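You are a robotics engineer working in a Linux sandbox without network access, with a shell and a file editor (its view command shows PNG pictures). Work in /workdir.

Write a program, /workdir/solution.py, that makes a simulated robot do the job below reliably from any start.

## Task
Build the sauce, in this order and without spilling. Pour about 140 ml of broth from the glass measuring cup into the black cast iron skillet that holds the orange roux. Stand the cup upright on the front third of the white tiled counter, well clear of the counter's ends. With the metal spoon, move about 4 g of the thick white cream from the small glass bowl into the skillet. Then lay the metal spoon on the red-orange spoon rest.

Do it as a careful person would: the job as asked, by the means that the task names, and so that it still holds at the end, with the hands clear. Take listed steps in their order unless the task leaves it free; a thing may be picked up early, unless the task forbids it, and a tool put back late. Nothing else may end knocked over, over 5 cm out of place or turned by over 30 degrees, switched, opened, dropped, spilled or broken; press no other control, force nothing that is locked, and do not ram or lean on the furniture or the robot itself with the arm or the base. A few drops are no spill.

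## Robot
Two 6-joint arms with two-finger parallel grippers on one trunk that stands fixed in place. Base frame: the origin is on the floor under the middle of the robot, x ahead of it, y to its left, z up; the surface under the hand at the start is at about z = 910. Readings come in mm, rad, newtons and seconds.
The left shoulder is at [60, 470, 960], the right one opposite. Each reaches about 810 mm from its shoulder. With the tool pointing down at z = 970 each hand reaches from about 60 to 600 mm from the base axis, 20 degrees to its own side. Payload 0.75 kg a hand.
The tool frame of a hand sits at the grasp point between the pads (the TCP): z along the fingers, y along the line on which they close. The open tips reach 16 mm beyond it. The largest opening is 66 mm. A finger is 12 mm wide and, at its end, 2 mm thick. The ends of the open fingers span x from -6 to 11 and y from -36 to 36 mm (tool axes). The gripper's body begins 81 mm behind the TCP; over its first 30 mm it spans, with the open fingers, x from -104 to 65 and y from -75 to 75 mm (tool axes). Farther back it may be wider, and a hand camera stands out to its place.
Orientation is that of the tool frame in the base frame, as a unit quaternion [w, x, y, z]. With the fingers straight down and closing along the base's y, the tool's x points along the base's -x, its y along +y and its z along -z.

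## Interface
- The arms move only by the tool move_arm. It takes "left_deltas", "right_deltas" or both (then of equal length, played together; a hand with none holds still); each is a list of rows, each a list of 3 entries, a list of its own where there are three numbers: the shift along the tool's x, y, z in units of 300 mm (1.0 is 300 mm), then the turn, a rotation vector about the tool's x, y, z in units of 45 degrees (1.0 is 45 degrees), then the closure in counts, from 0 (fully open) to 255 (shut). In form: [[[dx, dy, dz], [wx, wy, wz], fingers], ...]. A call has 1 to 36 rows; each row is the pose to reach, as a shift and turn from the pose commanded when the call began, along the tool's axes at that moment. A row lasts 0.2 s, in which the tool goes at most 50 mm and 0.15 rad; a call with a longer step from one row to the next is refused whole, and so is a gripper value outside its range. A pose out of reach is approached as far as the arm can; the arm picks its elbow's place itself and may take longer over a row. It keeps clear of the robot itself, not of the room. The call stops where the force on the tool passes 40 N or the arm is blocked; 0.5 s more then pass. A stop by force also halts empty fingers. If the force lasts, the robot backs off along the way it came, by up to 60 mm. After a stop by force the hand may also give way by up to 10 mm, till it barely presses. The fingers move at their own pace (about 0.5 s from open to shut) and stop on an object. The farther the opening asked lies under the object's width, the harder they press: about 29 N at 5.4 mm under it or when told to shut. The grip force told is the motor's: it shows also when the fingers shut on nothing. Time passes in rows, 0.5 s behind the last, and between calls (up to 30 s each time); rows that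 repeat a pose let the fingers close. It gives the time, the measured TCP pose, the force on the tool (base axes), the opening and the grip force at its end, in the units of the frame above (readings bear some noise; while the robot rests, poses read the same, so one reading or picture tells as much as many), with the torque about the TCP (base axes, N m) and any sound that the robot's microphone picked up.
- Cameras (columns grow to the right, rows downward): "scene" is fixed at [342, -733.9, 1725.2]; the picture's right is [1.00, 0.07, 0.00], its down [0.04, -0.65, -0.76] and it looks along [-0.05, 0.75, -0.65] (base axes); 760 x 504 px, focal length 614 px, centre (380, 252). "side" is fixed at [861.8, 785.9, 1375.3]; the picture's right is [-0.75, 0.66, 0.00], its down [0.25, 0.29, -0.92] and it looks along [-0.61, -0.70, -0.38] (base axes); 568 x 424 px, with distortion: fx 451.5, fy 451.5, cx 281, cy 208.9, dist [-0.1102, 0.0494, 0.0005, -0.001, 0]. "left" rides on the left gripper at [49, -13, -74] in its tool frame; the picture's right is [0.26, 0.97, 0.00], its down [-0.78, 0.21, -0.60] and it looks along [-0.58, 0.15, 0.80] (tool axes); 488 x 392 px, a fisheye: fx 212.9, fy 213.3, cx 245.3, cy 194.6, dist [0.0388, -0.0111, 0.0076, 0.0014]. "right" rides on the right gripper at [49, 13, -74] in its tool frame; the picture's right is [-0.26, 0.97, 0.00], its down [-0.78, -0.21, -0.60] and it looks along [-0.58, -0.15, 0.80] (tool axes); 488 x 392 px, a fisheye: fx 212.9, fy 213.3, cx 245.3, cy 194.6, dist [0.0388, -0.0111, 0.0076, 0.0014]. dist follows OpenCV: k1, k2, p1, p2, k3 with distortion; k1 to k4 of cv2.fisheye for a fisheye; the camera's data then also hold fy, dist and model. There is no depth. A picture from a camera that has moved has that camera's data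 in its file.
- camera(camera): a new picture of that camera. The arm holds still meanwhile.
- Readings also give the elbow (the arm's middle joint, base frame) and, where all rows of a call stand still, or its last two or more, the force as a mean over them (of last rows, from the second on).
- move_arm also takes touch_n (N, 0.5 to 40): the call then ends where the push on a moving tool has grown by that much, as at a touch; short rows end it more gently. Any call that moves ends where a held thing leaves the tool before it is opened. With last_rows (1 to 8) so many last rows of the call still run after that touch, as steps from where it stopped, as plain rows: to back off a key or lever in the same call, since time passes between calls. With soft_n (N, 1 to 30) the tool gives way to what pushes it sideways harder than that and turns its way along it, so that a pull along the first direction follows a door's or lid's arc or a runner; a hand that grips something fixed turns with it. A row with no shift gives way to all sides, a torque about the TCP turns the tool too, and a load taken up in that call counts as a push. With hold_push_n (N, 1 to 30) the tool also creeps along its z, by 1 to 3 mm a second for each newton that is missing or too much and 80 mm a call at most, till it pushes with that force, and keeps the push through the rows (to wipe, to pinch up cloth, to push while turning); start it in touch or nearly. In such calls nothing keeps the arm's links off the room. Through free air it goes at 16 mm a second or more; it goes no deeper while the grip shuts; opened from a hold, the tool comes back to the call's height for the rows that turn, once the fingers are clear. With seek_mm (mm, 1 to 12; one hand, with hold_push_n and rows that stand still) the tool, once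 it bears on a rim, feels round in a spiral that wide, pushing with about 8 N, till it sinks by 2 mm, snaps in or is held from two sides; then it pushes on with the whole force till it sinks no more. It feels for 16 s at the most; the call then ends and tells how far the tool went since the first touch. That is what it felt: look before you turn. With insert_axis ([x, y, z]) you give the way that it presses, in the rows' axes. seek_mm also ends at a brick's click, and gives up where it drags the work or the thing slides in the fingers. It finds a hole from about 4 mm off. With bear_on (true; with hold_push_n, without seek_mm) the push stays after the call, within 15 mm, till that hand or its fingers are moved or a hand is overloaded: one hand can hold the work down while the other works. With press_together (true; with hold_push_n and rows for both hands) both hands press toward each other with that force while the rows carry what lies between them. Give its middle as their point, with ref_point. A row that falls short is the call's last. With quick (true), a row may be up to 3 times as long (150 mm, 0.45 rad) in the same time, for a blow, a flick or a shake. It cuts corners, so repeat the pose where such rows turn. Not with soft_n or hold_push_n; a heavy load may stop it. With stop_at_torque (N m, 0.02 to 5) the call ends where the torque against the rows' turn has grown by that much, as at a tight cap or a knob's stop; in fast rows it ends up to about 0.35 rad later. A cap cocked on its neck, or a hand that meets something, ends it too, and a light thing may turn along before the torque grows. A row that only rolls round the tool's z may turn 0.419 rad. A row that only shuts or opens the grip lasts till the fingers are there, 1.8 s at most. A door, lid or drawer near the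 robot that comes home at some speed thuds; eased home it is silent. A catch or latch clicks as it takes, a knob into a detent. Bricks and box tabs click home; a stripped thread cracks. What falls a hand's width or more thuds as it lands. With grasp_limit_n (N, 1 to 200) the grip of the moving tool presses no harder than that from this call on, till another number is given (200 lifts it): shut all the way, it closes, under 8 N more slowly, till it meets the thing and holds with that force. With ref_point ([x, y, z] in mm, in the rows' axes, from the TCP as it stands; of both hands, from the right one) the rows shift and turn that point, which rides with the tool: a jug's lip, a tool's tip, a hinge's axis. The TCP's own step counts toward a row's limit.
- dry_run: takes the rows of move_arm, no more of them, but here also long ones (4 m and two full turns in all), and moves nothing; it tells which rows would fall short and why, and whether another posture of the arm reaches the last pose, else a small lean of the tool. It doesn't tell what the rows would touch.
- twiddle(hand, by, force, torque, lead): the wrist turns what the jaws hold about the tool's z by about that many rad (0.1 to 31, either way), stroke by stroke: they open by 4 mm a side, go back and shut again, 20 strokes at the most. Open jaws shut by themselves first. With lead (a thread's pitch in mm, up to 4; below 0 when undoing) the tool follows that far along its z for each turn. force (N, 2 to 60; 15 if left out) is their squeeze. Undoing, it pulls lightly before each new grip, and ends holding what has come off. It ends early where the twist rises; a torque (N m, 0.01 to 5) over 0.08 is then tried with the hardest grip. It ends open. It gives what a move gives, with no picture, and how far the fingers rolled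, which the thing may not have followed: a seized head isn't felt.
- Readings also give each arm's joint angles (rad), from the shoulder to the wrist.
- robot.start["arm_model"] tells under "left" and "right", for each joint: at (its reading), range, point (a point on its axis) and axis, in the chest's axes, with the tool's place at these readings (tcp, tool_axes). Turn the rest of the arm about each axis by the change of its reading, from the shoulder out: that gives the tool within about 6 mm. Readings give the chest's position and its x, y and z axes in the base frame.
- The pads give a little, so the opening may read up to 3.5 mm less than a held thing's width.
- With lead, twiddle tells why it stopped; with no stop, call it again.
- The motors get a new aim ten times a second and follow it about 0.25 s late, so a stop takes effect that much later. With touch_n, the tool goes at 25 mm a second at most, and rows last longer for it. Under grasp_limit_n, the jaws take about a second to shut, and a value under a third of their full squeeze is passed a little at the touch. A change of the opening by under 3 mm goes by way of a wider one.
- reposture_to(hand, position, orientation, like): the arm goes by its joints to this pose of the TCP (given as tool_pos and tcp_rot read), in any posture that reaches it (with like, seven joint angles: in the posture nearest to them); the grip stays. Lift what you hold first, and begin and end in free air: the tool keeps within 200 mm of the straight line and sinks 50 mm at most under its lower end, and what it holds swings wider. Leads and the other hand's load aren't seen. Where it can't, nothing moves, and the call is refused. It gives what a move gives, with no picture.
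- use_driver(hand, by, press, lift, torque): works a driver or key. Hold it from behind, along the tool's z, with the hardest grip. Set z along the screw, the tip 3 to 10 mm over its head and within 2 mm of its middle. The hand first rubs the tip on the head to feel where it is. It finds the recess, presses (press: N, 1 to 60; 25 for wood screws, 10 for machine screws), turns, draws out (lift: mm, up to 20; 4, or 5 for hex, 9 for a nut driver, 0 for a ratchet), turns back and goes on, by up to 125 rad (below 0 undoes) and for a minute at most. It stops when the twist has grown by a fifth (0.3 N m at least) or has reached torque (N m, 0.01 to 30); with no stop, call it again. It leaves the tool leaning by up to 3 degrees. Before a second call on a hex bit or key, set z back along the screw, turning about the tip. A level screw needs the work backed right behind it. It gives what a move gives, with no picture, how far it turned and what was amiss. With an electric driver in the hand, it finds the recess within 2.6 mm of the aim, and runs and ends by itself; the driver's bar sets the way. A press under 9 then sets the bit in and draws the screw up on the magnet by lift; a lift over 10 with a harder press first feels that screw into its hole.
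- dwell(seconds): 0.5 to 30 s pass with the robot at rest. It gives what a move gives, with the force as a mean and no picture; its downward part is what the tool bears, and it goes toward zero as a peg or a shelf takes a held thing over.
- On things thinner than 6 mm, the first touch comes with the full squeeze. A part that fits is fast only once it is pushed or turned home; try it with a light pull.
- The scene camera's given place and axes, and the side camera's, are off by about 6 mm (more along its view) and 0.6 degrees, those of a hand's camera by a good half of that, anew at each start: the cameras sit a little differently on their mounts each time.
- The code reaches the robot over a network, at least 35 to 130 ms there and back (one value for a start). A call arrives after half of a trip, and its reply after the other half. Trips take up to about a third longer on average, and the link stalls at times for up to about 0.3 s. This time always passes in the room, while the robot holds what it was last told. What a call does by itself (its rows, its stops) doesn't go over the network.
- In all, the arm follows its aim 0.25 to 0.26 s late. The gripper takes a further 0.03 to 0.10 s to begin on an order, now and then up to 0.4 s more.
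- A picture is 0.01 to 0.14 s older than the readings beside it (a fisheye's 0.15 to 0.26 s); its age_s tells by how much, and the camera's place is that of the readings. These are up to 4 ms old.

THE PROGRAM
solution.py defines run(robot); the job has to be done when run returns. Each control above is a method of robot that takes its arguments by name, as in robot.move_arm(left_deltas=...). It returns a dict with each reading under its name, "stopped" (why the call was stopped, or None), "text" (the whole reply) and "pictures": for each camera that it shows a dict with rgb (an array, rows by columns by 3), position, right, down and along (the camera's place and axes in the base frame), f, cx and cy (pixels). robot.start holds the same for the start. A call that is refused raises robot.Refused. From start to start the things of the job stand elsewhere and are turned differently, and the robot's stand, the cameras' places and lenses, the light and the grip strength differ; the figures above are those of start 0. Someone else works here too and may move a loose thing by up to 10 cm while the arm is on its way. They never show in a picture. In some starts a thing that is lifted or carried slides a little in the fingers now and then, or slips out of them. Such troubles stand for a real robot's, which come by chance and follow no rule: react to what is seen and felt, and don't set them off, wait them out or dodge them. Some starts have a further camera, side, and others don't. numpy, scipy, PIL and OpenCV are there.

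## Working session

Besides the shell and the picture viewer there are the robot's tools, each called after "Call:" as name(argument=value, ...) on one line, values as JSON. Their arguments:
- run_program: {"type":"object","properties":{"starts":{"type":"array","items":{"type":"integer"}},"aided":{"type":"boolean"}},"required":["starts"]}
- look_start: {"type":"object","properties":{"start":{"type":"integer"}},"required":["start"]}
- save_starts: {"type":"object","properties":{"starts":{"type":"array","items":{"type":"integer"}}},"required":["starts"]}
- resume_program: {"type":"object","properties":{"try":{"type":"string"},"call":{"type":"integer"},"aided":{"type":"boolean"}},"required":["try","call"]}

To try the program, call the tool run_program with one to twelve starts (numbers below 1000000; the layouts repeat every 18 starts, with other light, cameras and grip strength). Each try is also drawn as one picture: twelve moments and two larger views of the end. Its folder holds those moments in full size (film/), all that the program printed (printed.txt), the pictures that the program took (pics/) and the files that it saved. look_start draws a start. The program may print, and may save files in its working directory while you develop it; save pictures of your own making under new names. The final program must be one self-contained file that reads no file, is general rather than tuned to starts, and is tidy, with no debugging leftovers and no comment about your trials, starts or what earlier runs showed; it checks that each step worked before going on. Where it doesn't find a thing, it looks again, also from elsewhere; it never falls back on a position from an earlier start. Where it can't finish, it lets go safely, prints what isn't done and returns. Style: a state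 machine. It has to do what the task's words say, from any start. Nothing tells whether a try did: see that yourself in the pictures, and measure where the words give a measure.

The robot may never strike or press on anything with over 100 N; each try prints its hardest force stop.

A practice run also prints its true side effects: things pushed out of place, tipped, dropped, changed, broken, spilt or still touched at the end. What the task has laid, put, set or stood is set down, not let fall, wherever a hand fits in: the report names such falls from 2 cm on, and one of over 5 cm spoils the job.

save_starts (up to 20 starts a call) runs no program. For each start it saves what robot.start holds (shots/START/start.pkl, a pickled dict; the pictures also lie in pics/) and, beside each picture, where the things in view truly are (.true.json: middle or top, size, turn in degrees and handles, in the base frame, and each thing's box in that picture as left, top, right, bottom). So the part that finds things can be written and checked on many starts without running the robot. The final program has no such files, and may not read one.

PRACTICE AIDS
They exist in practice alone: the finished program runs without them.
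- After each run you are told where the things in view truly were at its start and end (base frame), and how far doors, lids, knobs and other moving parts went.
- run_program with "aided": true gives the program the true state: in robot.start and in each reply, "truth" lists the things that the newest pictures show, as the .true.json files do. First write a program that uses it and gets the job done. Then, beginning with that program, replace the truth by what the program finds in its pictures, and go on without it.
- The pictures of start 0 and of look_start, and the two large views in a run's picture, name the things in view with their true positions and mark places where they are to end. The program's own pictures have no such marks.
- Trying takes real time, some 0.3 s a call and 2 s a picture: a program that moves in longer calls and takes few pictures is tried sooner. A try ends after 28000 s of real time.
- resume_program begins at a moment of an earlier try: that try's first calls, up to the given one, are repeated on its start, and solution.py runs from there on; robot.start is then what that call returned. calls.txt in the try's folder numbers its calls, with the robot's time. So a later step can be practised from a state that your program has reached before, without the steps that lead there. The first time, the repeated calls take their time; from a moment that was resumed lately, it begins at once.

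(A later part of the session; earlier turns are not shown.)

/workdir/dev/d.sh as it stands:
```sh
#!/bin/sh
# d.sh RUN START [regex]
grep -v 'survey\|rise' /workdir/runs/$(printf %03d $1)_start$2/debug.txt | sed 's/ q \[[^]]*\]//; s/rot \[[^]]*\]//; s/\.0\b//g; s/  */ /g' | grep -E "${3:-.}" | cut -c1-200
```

View /workdir/dev/m1.png

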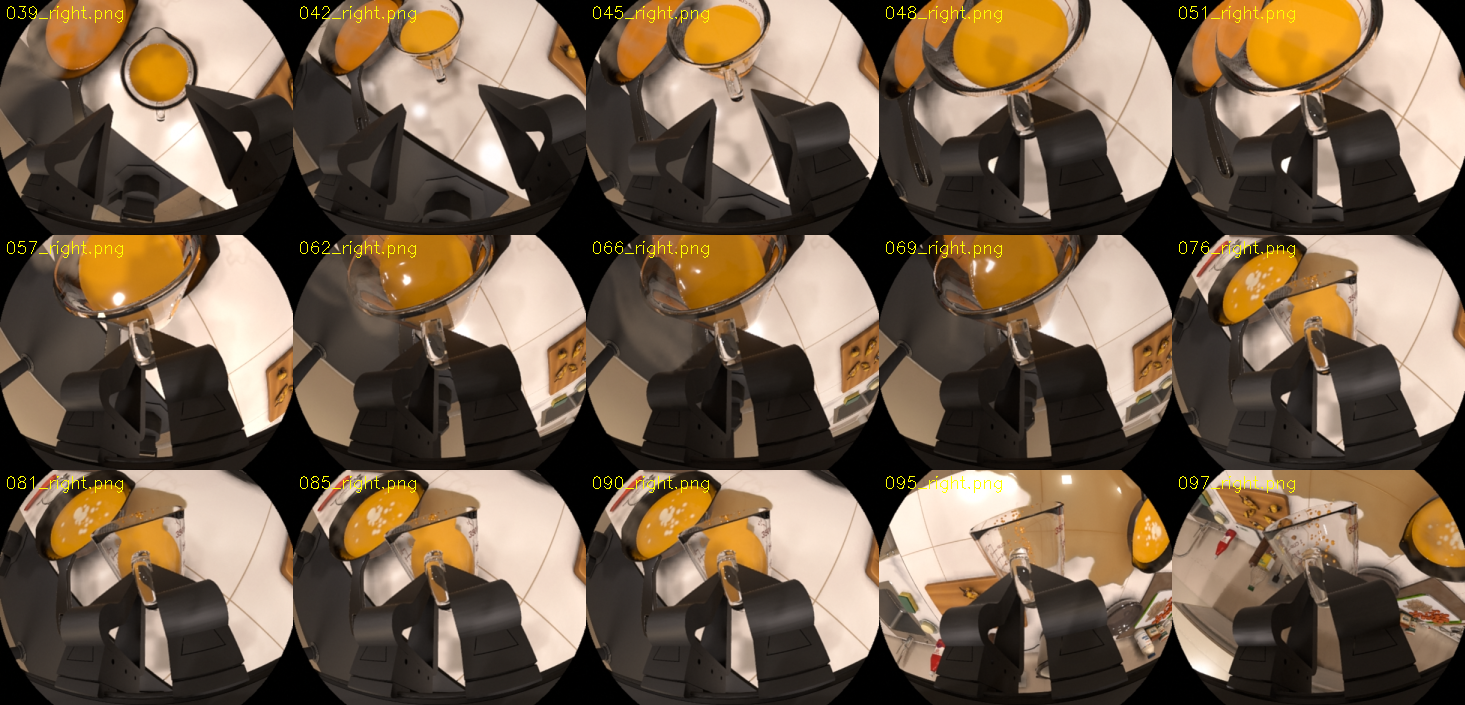

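```bash
cd /workdir; for f in src/x[1-7].py; do echo "== $f"; grep -v '^\s*$' $f | head -12 | cut -c1-160; done; grep -i spil runs/00[789]_start7/printed.txt | head -5 | cut -c1-200
python - <<'E'
import glob,numpy as np
from PIL import Image
ims=[]
for s,box in ((218,(240,235,320,325)),(219,(240,250,320,340)),(214,(280,255,360,345))):
    F=sorted(glob.glob(f'/workdir/runs/048_start{s}/film/*'))
    ims.append(np.vstack([np.array(Image.open(f).convert('RGB').crop((box[0]-10,box[1]-5,box[2]+25,box[3]+10)).resize((575,525),Image.LANCZOS)) for f in (F[0],F[-1])]))
Image.fromarray(np.hstack(ims)).save('/workdir/dev/m1.png')
E
```

```text
== src/x1.py
SURVEY = {
 "right": [((330, -400, 1150), 10, 88, 0), ((330, -150, 1150), 35, 95, 60), ((260, -230, 1120), -10, 65, 0), ((330, -120, 1130), 100, 70, 150), ((340, -300, 115
 "left": [((330, 440, 1150), -10, 88, 0), ((330, 200, 1150), -35, 95, -60), ((260, 300, 1120), 10, 65, 0), ((330, 250, 1130), -100, 70, -150), ((340, 380, 1150)
}
def tag(t): NOTE['tag'] = t
def run(robot):
    R, L = Arm(robot, 'right'), Arm(robot, 'left')
    def park(a): a.swing(Pose([280, 470 * (1 if a.side == 'left' else -1), 1160], tool_axes(0, 90)))
    tag('park'); park(L)
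    for a in (R, L):
        views, qs = [], []; tag('survey')
        for p, y, d, r in SURVEY[a.side]:
== src/x2.py
VARIANTS = [(57, 34, 4), (51, 34, 4), (51, 26, 4), (51, 19, 4), (45, 22, 4), (57, 24, 4), (63, 34, 4), (51, 24, -5), (40, 28, 4), (57, 34, -4)]
def experiment(self):
    arm = self.right
    self.find_cup()
    def true_cup():
        t = TRUTH['measuring cup']; y = t['yaw'] + 180
        return standing(np.array(t['centre'][:2]) + 8 * heading(y)[:2], y)
    yaw = bearing(self.cup.pos - arm.chain.shoulder) + 20
    arm.swing(Pose.placing(arm.mount.pos, self.cup.pos + 255 * UP, tool_axes(yaw, 72, 180)), 0.7)
    view = arm.look()
    seen = cup_shape(73).sight(view, self.cup)
    err = (seen.pose.pos - true_cup().pos) * [1, 1, 0]
== src/x3.py
VARIANTS = [(60, 34), (60, 39), (60, 45), (57, 34), (57, 39), (57, 45), (54, 36), (54, 42), (54, 48), (51, 42), (51, 48)]
def experiment(self):
    arm = self.right
    def true_cup():
        t = TRUTH['measuring cup']; y = t['yaw'] + 180
        return standing(np.array(t['centre'][:2]) + 17 * heading(y)[:2], y)
    err = self.cup.pos - true_cup().pos
    print('err', err)
    first = True
    for pitch, z in VARIANTS:
        c = true_cup().shifted(err)
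        G = Pose.placing(FINGERTIP, [-(37.5 + 0.108 * z + 5.3 * np.sin(np.radians(pitch))) + 6, 0, z], tool_axes(0, pitch, 180))
== src/x4.py
DEPTHS = [6, 7, 6, 7, 6.5]
def experiment(self):
    arm = self.left
    spot = standing(self.spoon.pos)
    for depth in DEPTHS:
        view, around = self.watch_spoon()
        self.bowl = self.find(BOWL, [around], self.bowl, 0.4)
        self.dip(depth)
        view, _ = self.watch_spoon(); a = cream_on_spoon(view, self.spoon_hold)
        at = lambda tilt, roll: self.spooning(SPOON_DISH, spot.pos + 115 * UP, self.spoon_heading(spot.pos) - 0.4 * roll, tilt, roll)
        arm.go(at(-8, 0), about=self.spoon_hold(SPOON_DISH))
        view, _ = self.watch_spoon(); b = cream_on_spoon(view, self.spoon_hold)
== src/x5.py
def experiment(self):
    arm = self.right
    def note():
        t = TRUTH['measuring cup']
        print(arm.reply['time'], np.round(arm.pose().pos, 1), arm.width(), arm.reply['right_gripper_force'], t['centre'], t['yaw'], t['tilt'], t['foot_top_z'])
    self.cup_hold = self.cup_hold
    for h in range(36, 100, 6):
        try:
            arm.trace([Pose(self.cup.pos + h * UP, attitude(self.cup.yaw)) @ self.cup_hold.inverse()], hold=0, learn=False)
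        except Trouble as e:
            print(e)
        note()
== src/x6.py
TRIALS = [('B', 8.5, 7.5), ('B', 8.5, 7.5), ('B', 8.5, 12), ('B', 11, 10), ('B', 8.5, 7.5), ('B', 7, 6), ('B', 8.5, 12), ('B', 8.5, 12), ('B', 9.5, 12), ('B', 8
def experiment(self):
    arm = self.left
    view, around = self.watch_spoon()
    self.bowl = self.find(BOWL, [around], self.bowl, 0.4)
    first = True
    for kind, depth, deep in TRIALS:
        arm.go(self.in_bowl(17, 16, 30), about=self.spoon_hold(SPOON_TIP))
        if first:
            _, around = self.watch_spoon()
            self.bowl = BOWL.fit(around, self.bowl, 0.25).pose
            first = False
== src/x7.py
def _run(robot):
    job = Job(robot); arm = job.left
    job.park = lambda a: None
    job.find_spoon()
    plan = [(4.5, 14), (7.5, 14), (4.5, 19), (3.5, 16)]
    k = int(abs(robot.start['left_force'][0]) * 10 + abs(robot.start['right_force'][1]) * 10) % 4
    for depth, x in plan[k:] + plan[:k]:
        G = Pose.placing(FINGERTIP, [x, 0, depth], tool_axes(180, 115)); o = []
        try:
            for h in (125, 45, 45, 16):
                arm.grip = AJAR
                job.move_left(job.at_spoon(job.spoon, h, G))
runs/007_start7/printed.txt:  snap left spill 2.6 {'centre': [310.0, 302.0, 919.0], 'yaw': -178.0, 'tilt': 0, 'foot_top_z': [910.0, 928.0], 'handles': [[337.0, 303.0, 918.0]]}
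runs/008_start7/printed.txt:  snap left spill 1.4 {'centre': [386.0, 302.0, 1050.0], 'yaw': -18.0, 'tilt': 176, 'foot_top_z': [1037.0, 1063.0], 'handles': [[361.0, 310.0, 1051.0]]}
runs/009_start7/printed.txt:  snap left spill10 3.6 {'centre': [352.0, 315.0, 967.0], 'yaw': 8.0, 'tilt': 11, 'foot_top_z': [941.0, 993.0], 'handles': [[326.0, 311.0, 971.0]]}
runs/009_start7/printed.txt:  snap left spill20 3.2 {'centre': [355.0, 318.0, 981.0], 'yaw': 8.0, 'tilt': 21, 'foot_top_z': [939.0, 1024.0], 'handles': [[331.0, 314.0, 990.0]]}
runs/009_start7/printed.txt:  snap left spill35 5.1 {'centre': [366.0, 318.0, 1002.0], 'yaw': 8.0, 'tilt': 36, 'foot_top_z': [939.0, 1065.0], 'handles': [[345.0, 315.0, 1017.0]]}
```

View /workdir/dev/m1.png

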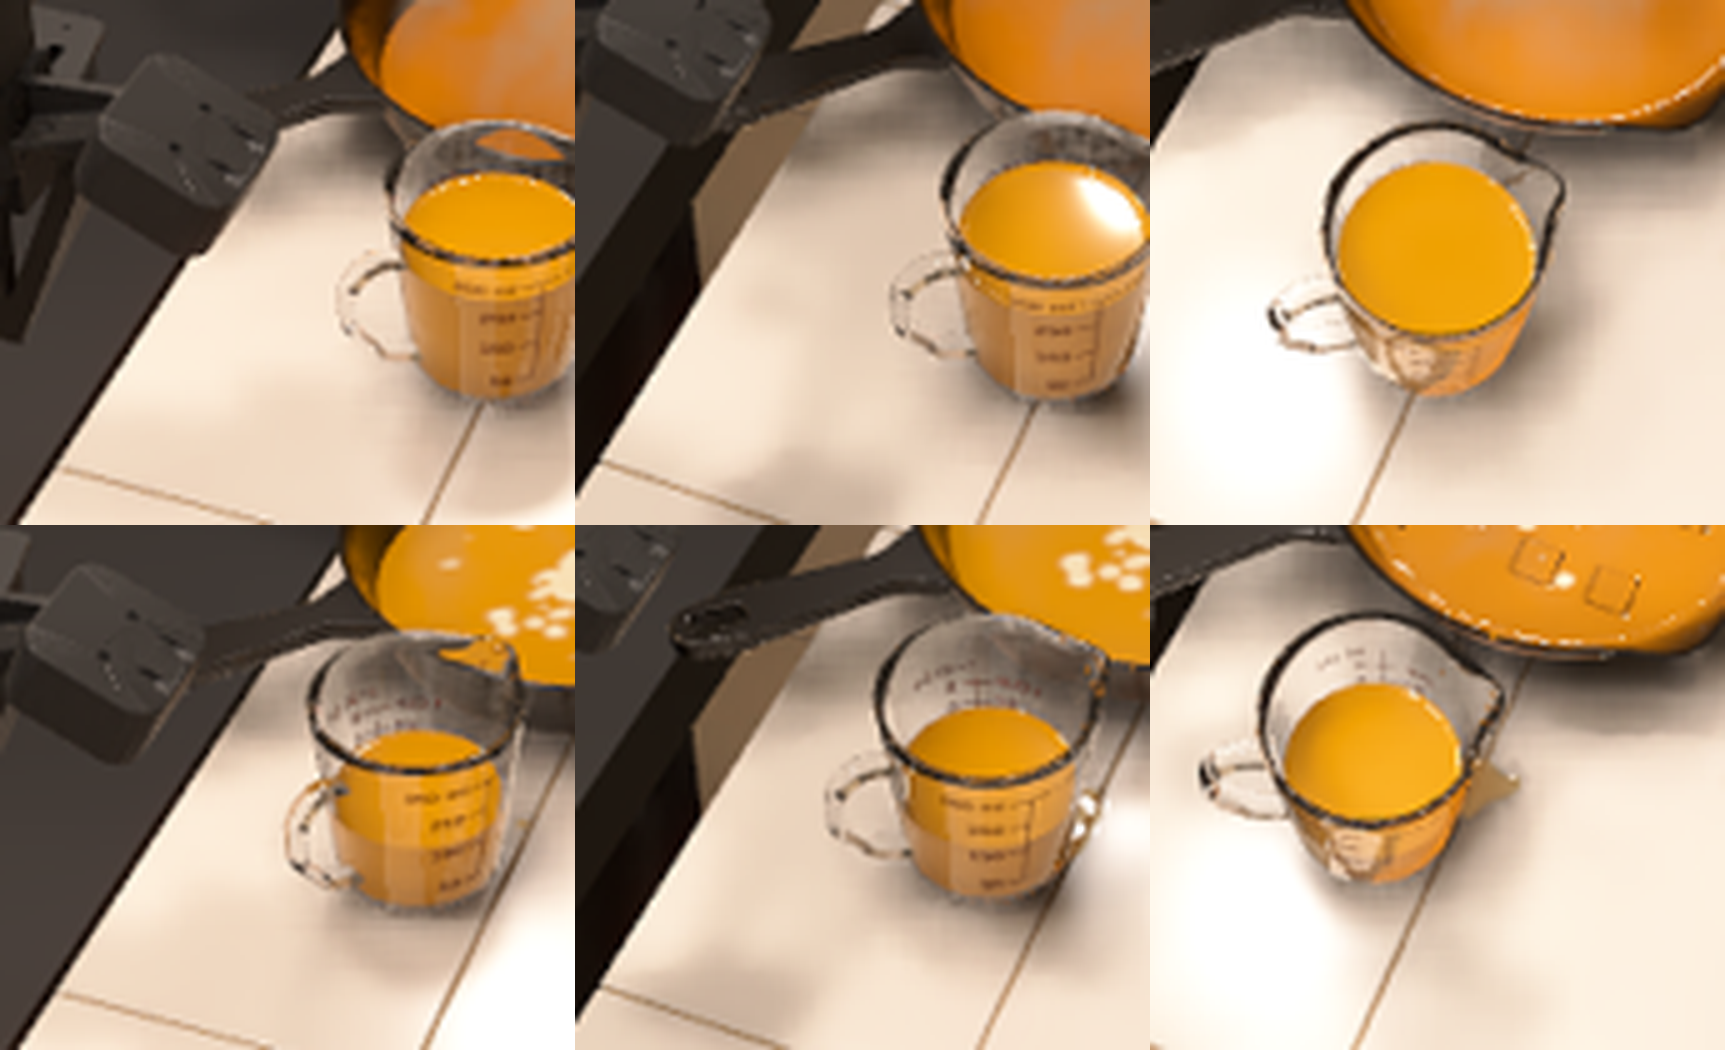

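```bash
cd /workdir; python - <<'E'
import glob,cv2,numpy as np
from PIL import Image
ims=[]
for d in sorted(glob.glob('runs/047_*')+glob.glob('runs/048_*'))+['runs/045_start200','runs/045_start202','runs/045_start203','runs/045_start205']:
    f=sorted(glob.glob(d+'/pics/*_right.png'))[-1]
    im=np.array(Image.open(f).convert('RGB').crop((170,0,370,160)).resize((300,240),Image.LANCZOS)); cv2.putText(im,d[5:],(3,233),0,.45,(0,140,0)); ims.append(im)
Image.fromarray(np.vstack([np.hstack(ims[k:k+6]) for k in (0,6,12)])).save('dev/m1.png')
E
```

```text
(no output)
```

View /workdir/dev/m1.png

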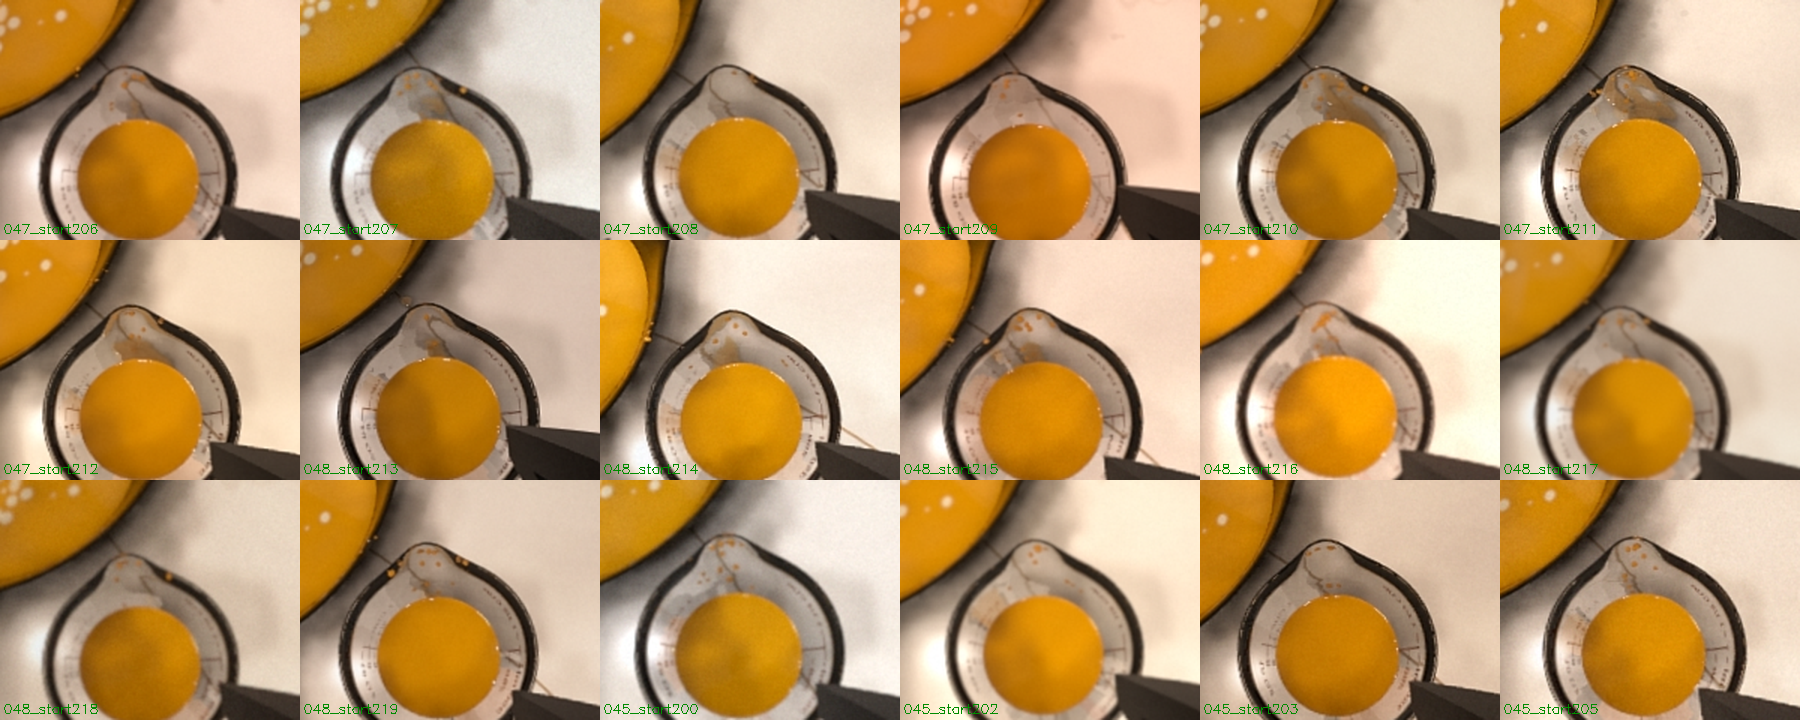

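```bash
cd /workdir; cat src/z_res.py; dev/d.sh 47 211 ' r |pic .* (right|left) ' | sed -n 28,75p | cut -c1-200; python - <<'E'
import glob,cv2,numpy as np
from PIL import Image
ims=[]
for d in sorted(glob.glob('runs/047_*')+glob.glob('runs/048_*')+glob.glob('runs/046_*')):
    f=sorted(glob.glob(d+'/film/*'))[-1]
    im=np.array(Image.open(f).convert('RGB')); R,G,B=im.astype(float).transpose(2,0,1)
    m=((R-B)/(R+40)>.65)&(G/R.clip(1)>.5)&(R>150); n,lab,st,c=cv2.connectedComponentsWithStats(m.astype(np.uint8)); o=np.argsort(-st[1:,4])+1
    x,y=c[o[1]] if n>2 else c[o[0]]
    im=np.array(Image.fromarray(im).crop((int(x-55),int(y-45),int(x+55),int(y+55))).resize((330,300),Image.LANCZOS)); cv2.putText(im,d[5:],(3,293),0,.45,(0,140,0)); ims.append(im)
Image.fromarray(np.vstack([np.hstack(ims[k:k+5]) for k in (0,5,10,15)])).save('dev/m1.png')
E
```

```text
def resumed(robot):
    import glob
    S = [_pickle.load(open(f, 'rb')) for f in glob.glob('/workdir/dev/snaps/*.pkl')]
    s = min(S, key=lambda s: abs(s['time'] - robot.start['time']))
    print('snapshot', s['time'], robot.start.get('time'))
    dec = lambda v: Pose(v[1], v[2]) if isinstance(v, tuple) and len(v) == 3 and isinstance(v[0], str) and v[0] == 'POSE' else v
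    now, robot.start = robot.start, s['start']
    job = Job(robot)
    job.__dict__.update({k: dec(v) for k, v in s['job'].items()})
    for a in (job.left, job.right):
        o = dict(s['arms'][a.side]); a.chain.low, a.chain.high = o.pop('limits')
        a.__dict__.update({k: dec(v) for k, v in o.items()})
    TRUTH.update({k: v for k, v in s['truth'].items() if k in _NAMES})
    global START
    START = s['start']
    return job
def _run(robot):
    experiment(resumed(robot))
 #58 t=81.5 w97 r pour.tip_cup aim [ 440.3 -187.7 1043.7] err [ 0.3 -0.5 0.5] F [-21.7, -19.8, -16.6] w 4.5 None
 [pic 25 call 60 right pour.watch_cup] None
 #61 t=85.2 w112 r pour.tip_cup aim [ 442.8 -206.4 1017.6] err [ 1.5 -0.4 -8.7] F [22.3, 14.3, -0.1] w 4.5 None
 #62 t=87.9 w14 r pour.tip_cup aim [ 444.7 -219.8 976.7] err [ 0.6 -2.1 -5.5] F [9.4, 3.4, -0.3] w 4.5 None
 #63 t=91.3 w18 r stand_cup.carry_cup aim [ 367.1 -241.3 976.7] err [-1.8 -0.6 1.5] F [16.3, 7.1, -3.9] w 4.5 None
 [pic 26 call 64 right stand_cup.watch_cup] None
 #65 t=92.8 w5 r stand_cup.put_cup_down.carry_cup aim [ 367. -241.5 970.8] err [-0.4 1. 4.4] F [0.5, 1.6, 3.3] w 4.5 None
 #66 t=94.2 w5 r stand_cup.put_cup_down.carry_cup aim [ 367. -241.5 955.8] err [0.8 0.8 7.7] F [1.4, -0.9, 6.8] w 4.5 None
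 #67 t=95.6 w8 r stand_cup.put_cup_down aim [ 367. -241.5 955.8] err [0.7 2.2 8.1] F [-1, 0, 5] w 32.5 None
 #68 t=97.1 w5 r stand_cup.put_cup_down aim [ 349.1 -264.1 996.7] err [-0.9 1.2 7.4] F [-0.7, 1.7, -10] w 32.5 None
 #71 t=101.7 w8 r check_cup aim [ 380.8 -207.3 1086.5] err [ 0.2 1. -0.7] F [-11.6, -11, -10.4] w 66.1 None
 [pic 27 call 72 right check_cup] None
 #73 t=105.5 w9 r check_cup.park aim [ 280. -470.1 1160. ] err [-0.8 -0.5 2.3] F [11.5, -0.3, 8] w 66.1 None
 [pic 28 call 76 left take_spoon.look_at_spoon] None
 [pic 29 call 78 left take_spoon.<genexpr>.look_at_spoon] None
 [pic 30 call 80 left take_spoon.<genexpr>.look_at_spoon] None
 [pic 31 call 88 left pinch_spoon.watch_spoon] None
 [pic 32 call 93 left scoop.watch_bowl.watch_spoon] None
 [pic 33 call 96 left scoop.watch_bowl.watch_spoon] None
 [pic 34 call 99 left scoop.weigh_cream.watch_spoon] None
 [pic 35 call 102 left scoop.weigh_cream.watch_spoon] None
 [pic 36 call 104 left drop_cream.watch_spoon] None
 [pic 37 call 107 left drop_cream.empty_spoon.weigh_cream.watch_spoon] None
 [pic 38 call 112 left lay_spoon.watch_spoon] None
 [pic 39 call 114 left lay_spoon.watch_spoon] None
 [pic 40 call 120 left check_spoon] None
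```

View /workdir/dev/m1.png

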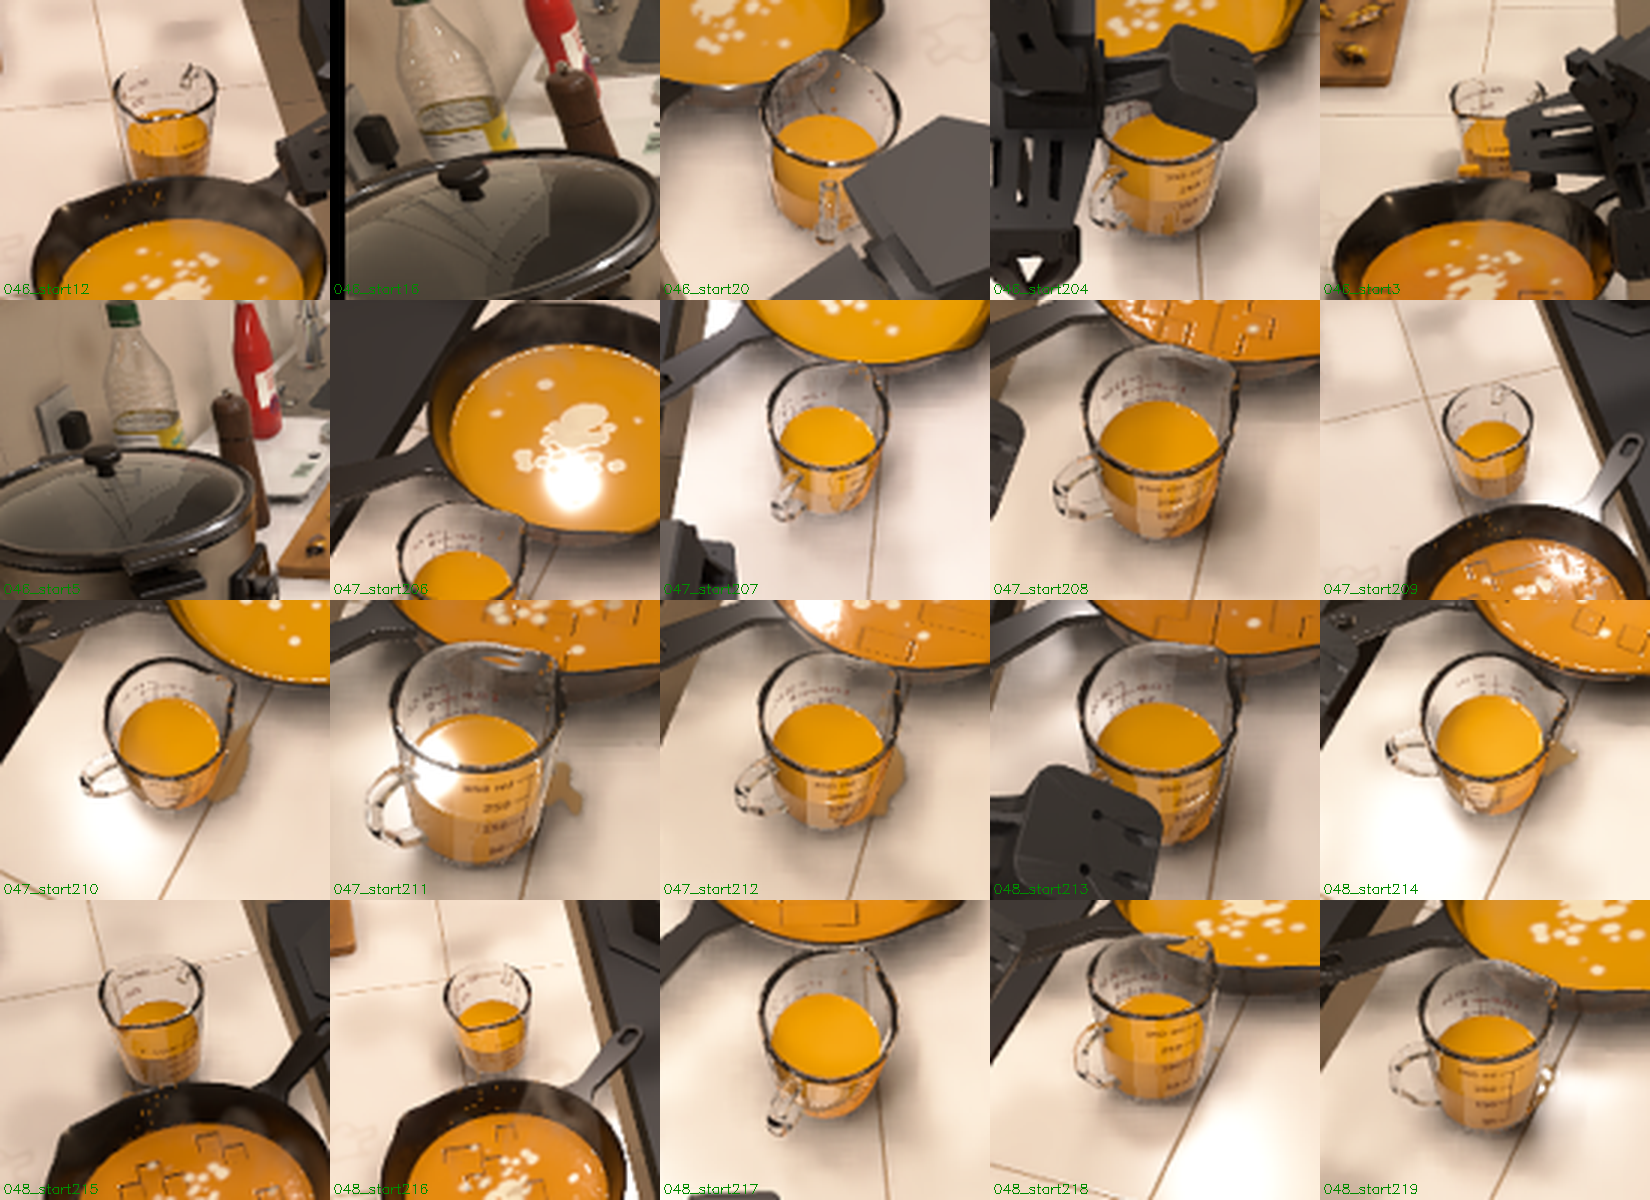

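```bash
cd /workdir; cat dev/snap.py; ls dev/snaps; dev/d.sh 47 210 'take_cup|pour' | cut -c1-170 | head -40
```

```text
"""snap.py RUN START CALL : job state after that call, for resume_program"""
import sys,os,pickle,types,numpy as np
run,st,call=int(sys.argv[1]),int(sys.argv[2]),int(sys.argv[3])
d=f'/workdir/runs/{run:03d}_start{st}'
src=open(d+'/solution.py').read().split('# ================================================================ development wrapper')[0]
m=types.ModuleType('old'); m.dbg=lambda *a:None; exec(compile(src,'old','exec'),m.__dict__)
L=pickle.load(open(d+'/log.pkl','rb'))
class Stop(BaseException): pass
class Rep:
    class Refused(Exception): pass
    def __init__(s): s.start=pickle.load(open(d+'/start.pkl','rb')); s.n=0
    def __getattr__(s,name):
        def f(**kw):
            if s.n==call: raise Stop
            e=L[s.n]; assert e['kind']==name,(s.n,name,e['kind']); s.n+=1; return e['r']
        return f
r=Rep(); j=m.Job(r)
try: j.run()
except Stop: pass
def enc(v):
    return ('POSE',v.pos,v.rot) if isinstance(v,m.Pose) else v
out=dict(start=r.start,job={k:enc(v) for k,v in j.__dict__.items() if k not in('robot','left','right')},arms={})
for a in (j.left,j.right):
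    o={k:enc(v) for k,v in a.__dict__.items() if k not in('robot','chain')}; o['aim']=a.reading()+a.offsets; o['limits']=(a.chain.low,a.chain.high); out['arms'][a.side]=o
T={}
for e in L[:call]:
    for t in e['r'].get('truth') or []: T[t['name']]=t
out['truth']=T; out['time']=[e['r']['time'] for e in L[:call] if 'time' in e['r']][-1]; out['text']=L[call-1]['r']['text']
os.makedirs('/workdir/dev/snaps',exist_ok=True)
pickle.dump(out,open(f"/workdir/dev/snaps/{run}_{st}_{call}.pkl",'wb')); print('saved',out['time'],L[call-1]['tag'],L[call-1]['kind'])
26_12_101.pkl
26_9_32.pkl
31_16_83.pkl
31_3_41.pkl
 #33 t=50.4 w4 r take_cup aim [ 346.8 -223.9 1045.1] err [-0.4 1.1 -1.8] F [10.2, 7.6, 4.1] w 66 None
 [pic 15 call 34 right take_cup] None
 #35 t=52.1 w3 r take_cup aim [ 366.3 -206.1 1005.5] err [-0.4 -1.2 2.7] F [-0.2, 0.2, 6.5] w 32 None
 [pic 16 call 36 right take_cup] None
 #37 t=55 w4 r take_cup aim [ 392.8 -181.1 963.4] err [ 0.6 -1.1 0.5] F [-10.2, -7.8, 1.5] w 32.1 None
 #38 t=56.8 w7 r take_cup aim [ 392.8 -181.1 963.4] err [ 1.4 -0.1 0.6] F [-7.8, -6, 2.3] w 4.4 None
 [pic 17 call 39 right take_cup] None
 #40 t=58.7 w4 r take_cup.carry_cup aim [ 394.3 -181.2 990. ] err [ -1.9 -1.5 -15.3] F [2.5, 2.2, -17.7] w 4.5 None
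 #41 t=59.9 w2 r take_cup.carry_cup aim [ 394.3 -181.3 978. ] err [ 1.1 -0.4 -0.2] F [3.5, 3.7, -2] w 4.4 None
 [pic 18 call 42 right take_cup.watch_cup] None
 [pic 19 call 43 left pour.bring_cup_to_pan.watch_pan] None
 #44 t=64.6 w10 r pour.bring_cup_to_pan.carry_cup aim [ 441.9 -168.6 978.1] err [ 2.4 -2.4 8. ] F [-16.7, -6.8, -8.4] w 4.5 None
 [pic 20 call 45 left pour.bring_cup_to_pan.watch_pan] None
 #46 t=67.8 w31 r pour.tip_cup aim [ 440.1 -156.4 1015.4] err [-0.1 0.5 -0.1] F [-17.1, -13.5, -13.2] w 4.5 None
 [pic 21 call 47 right pour.watch_cup] None
 #48 t=70.5 w86 r pour.tip_cup aim [ 438.9 -148.9 1027.6] err [0.4 1.2 0.7] F [-18.2, -17.7, -14.8] w 4.5 None
 #49 t=73.1 w158 r pour.tip_cup aim [ 437.8 -141.5 1037. ] err [-0.3 2.4 0.4] F [-21.2, -21.2, -16.8] w 4.5 None
 [pic 22 call 51 right pour.watch_cup] None
 #52 t=76.7 w102 r pour.tip_cup aim [ 437.1 -136.9 1042.3] err [0.5 0.3 1.4] F [-21.3, -22.4, -17.2] w 4.4 None
 [pic 23 call 54 right pour.watch_cup] None
 #55 t=80 w129 r pour.tip_cup aim [ 436.9 -135.4 1044.2] err [0.1 1.2 0.4] F [-19.6, -21, -15.9] w 4.4 None
 [pic 24 call 57 right pour.watch_cup] None
 #58 t=82.2 w99 r pour.tip_cup aim [ 436.9 -135.1 1044.5] err [-0.1 0.4 1.7] F [-19.1, -21.3, -16.2] w 4.4 None
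 [pic 25 call 60 right pour.watch_cup] None
 #61 t=85.9 w85 r pour.tip_cup aim [ 439.8 -154.2 1019. ] err [ -0.9 -2.1 -13.3] F [21.6, 17.8, -0.3] w 4.4 None
 #62 t=88.7 w21 r pour.tip_cup aim [ 442. -168.4 978.1] err [ -2.5 -5.4 -11.3] F [19.9, 9.8, -5.1] w 4.4 None
>>> 144 ml of broth are poured, and the cup stands upright.
```

```bash
cd /workdir; python - <<'E'
import glob,cv2,numpy as np
from PIL import Image
rows=[]
for d in ['runs/047_start210','runs/047_start211','runs/047_start212','runs/048_start214']:
    F=sorted(glob.glob(d+'/film/*'))
    im=np.array(Image.open(F[-1]).convert('RGB')); R,G,B=im.astype(float).transpose(2,0,1)
    m=((R-B)/(R+40)>.65)&(G/R.clip(1)>.5)&(R>150); n,lab,st,c=cv2.connectedComponentsWithStats(m.astype(np.uint8)); o=np.argsort(-st[1:,4])+1
    x,y=c[o[1]]; r=[]
    for f in F[3:8]:
        im=np.array(Image.open(f).convert('RGB').crop((int(x-45),int(y-60),int(x+75),int(y+60))).resize((340,340),Image.LANCZOS)); cv2.putText(im,d[-3:]+' '+f.split('/')[-1],(3,333),0,.45,(0,180,0)); r.append(im)
    rows.append(np.hstack(r))
Image.fromarray(np.vstack(rows)).save('dev/m2.png')
E
python dev/v.py 47:210,47:211,47:207 'r:(pour|stand_cup)' 6 0.95 130 0 420 220
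```

```text
(no output)
```

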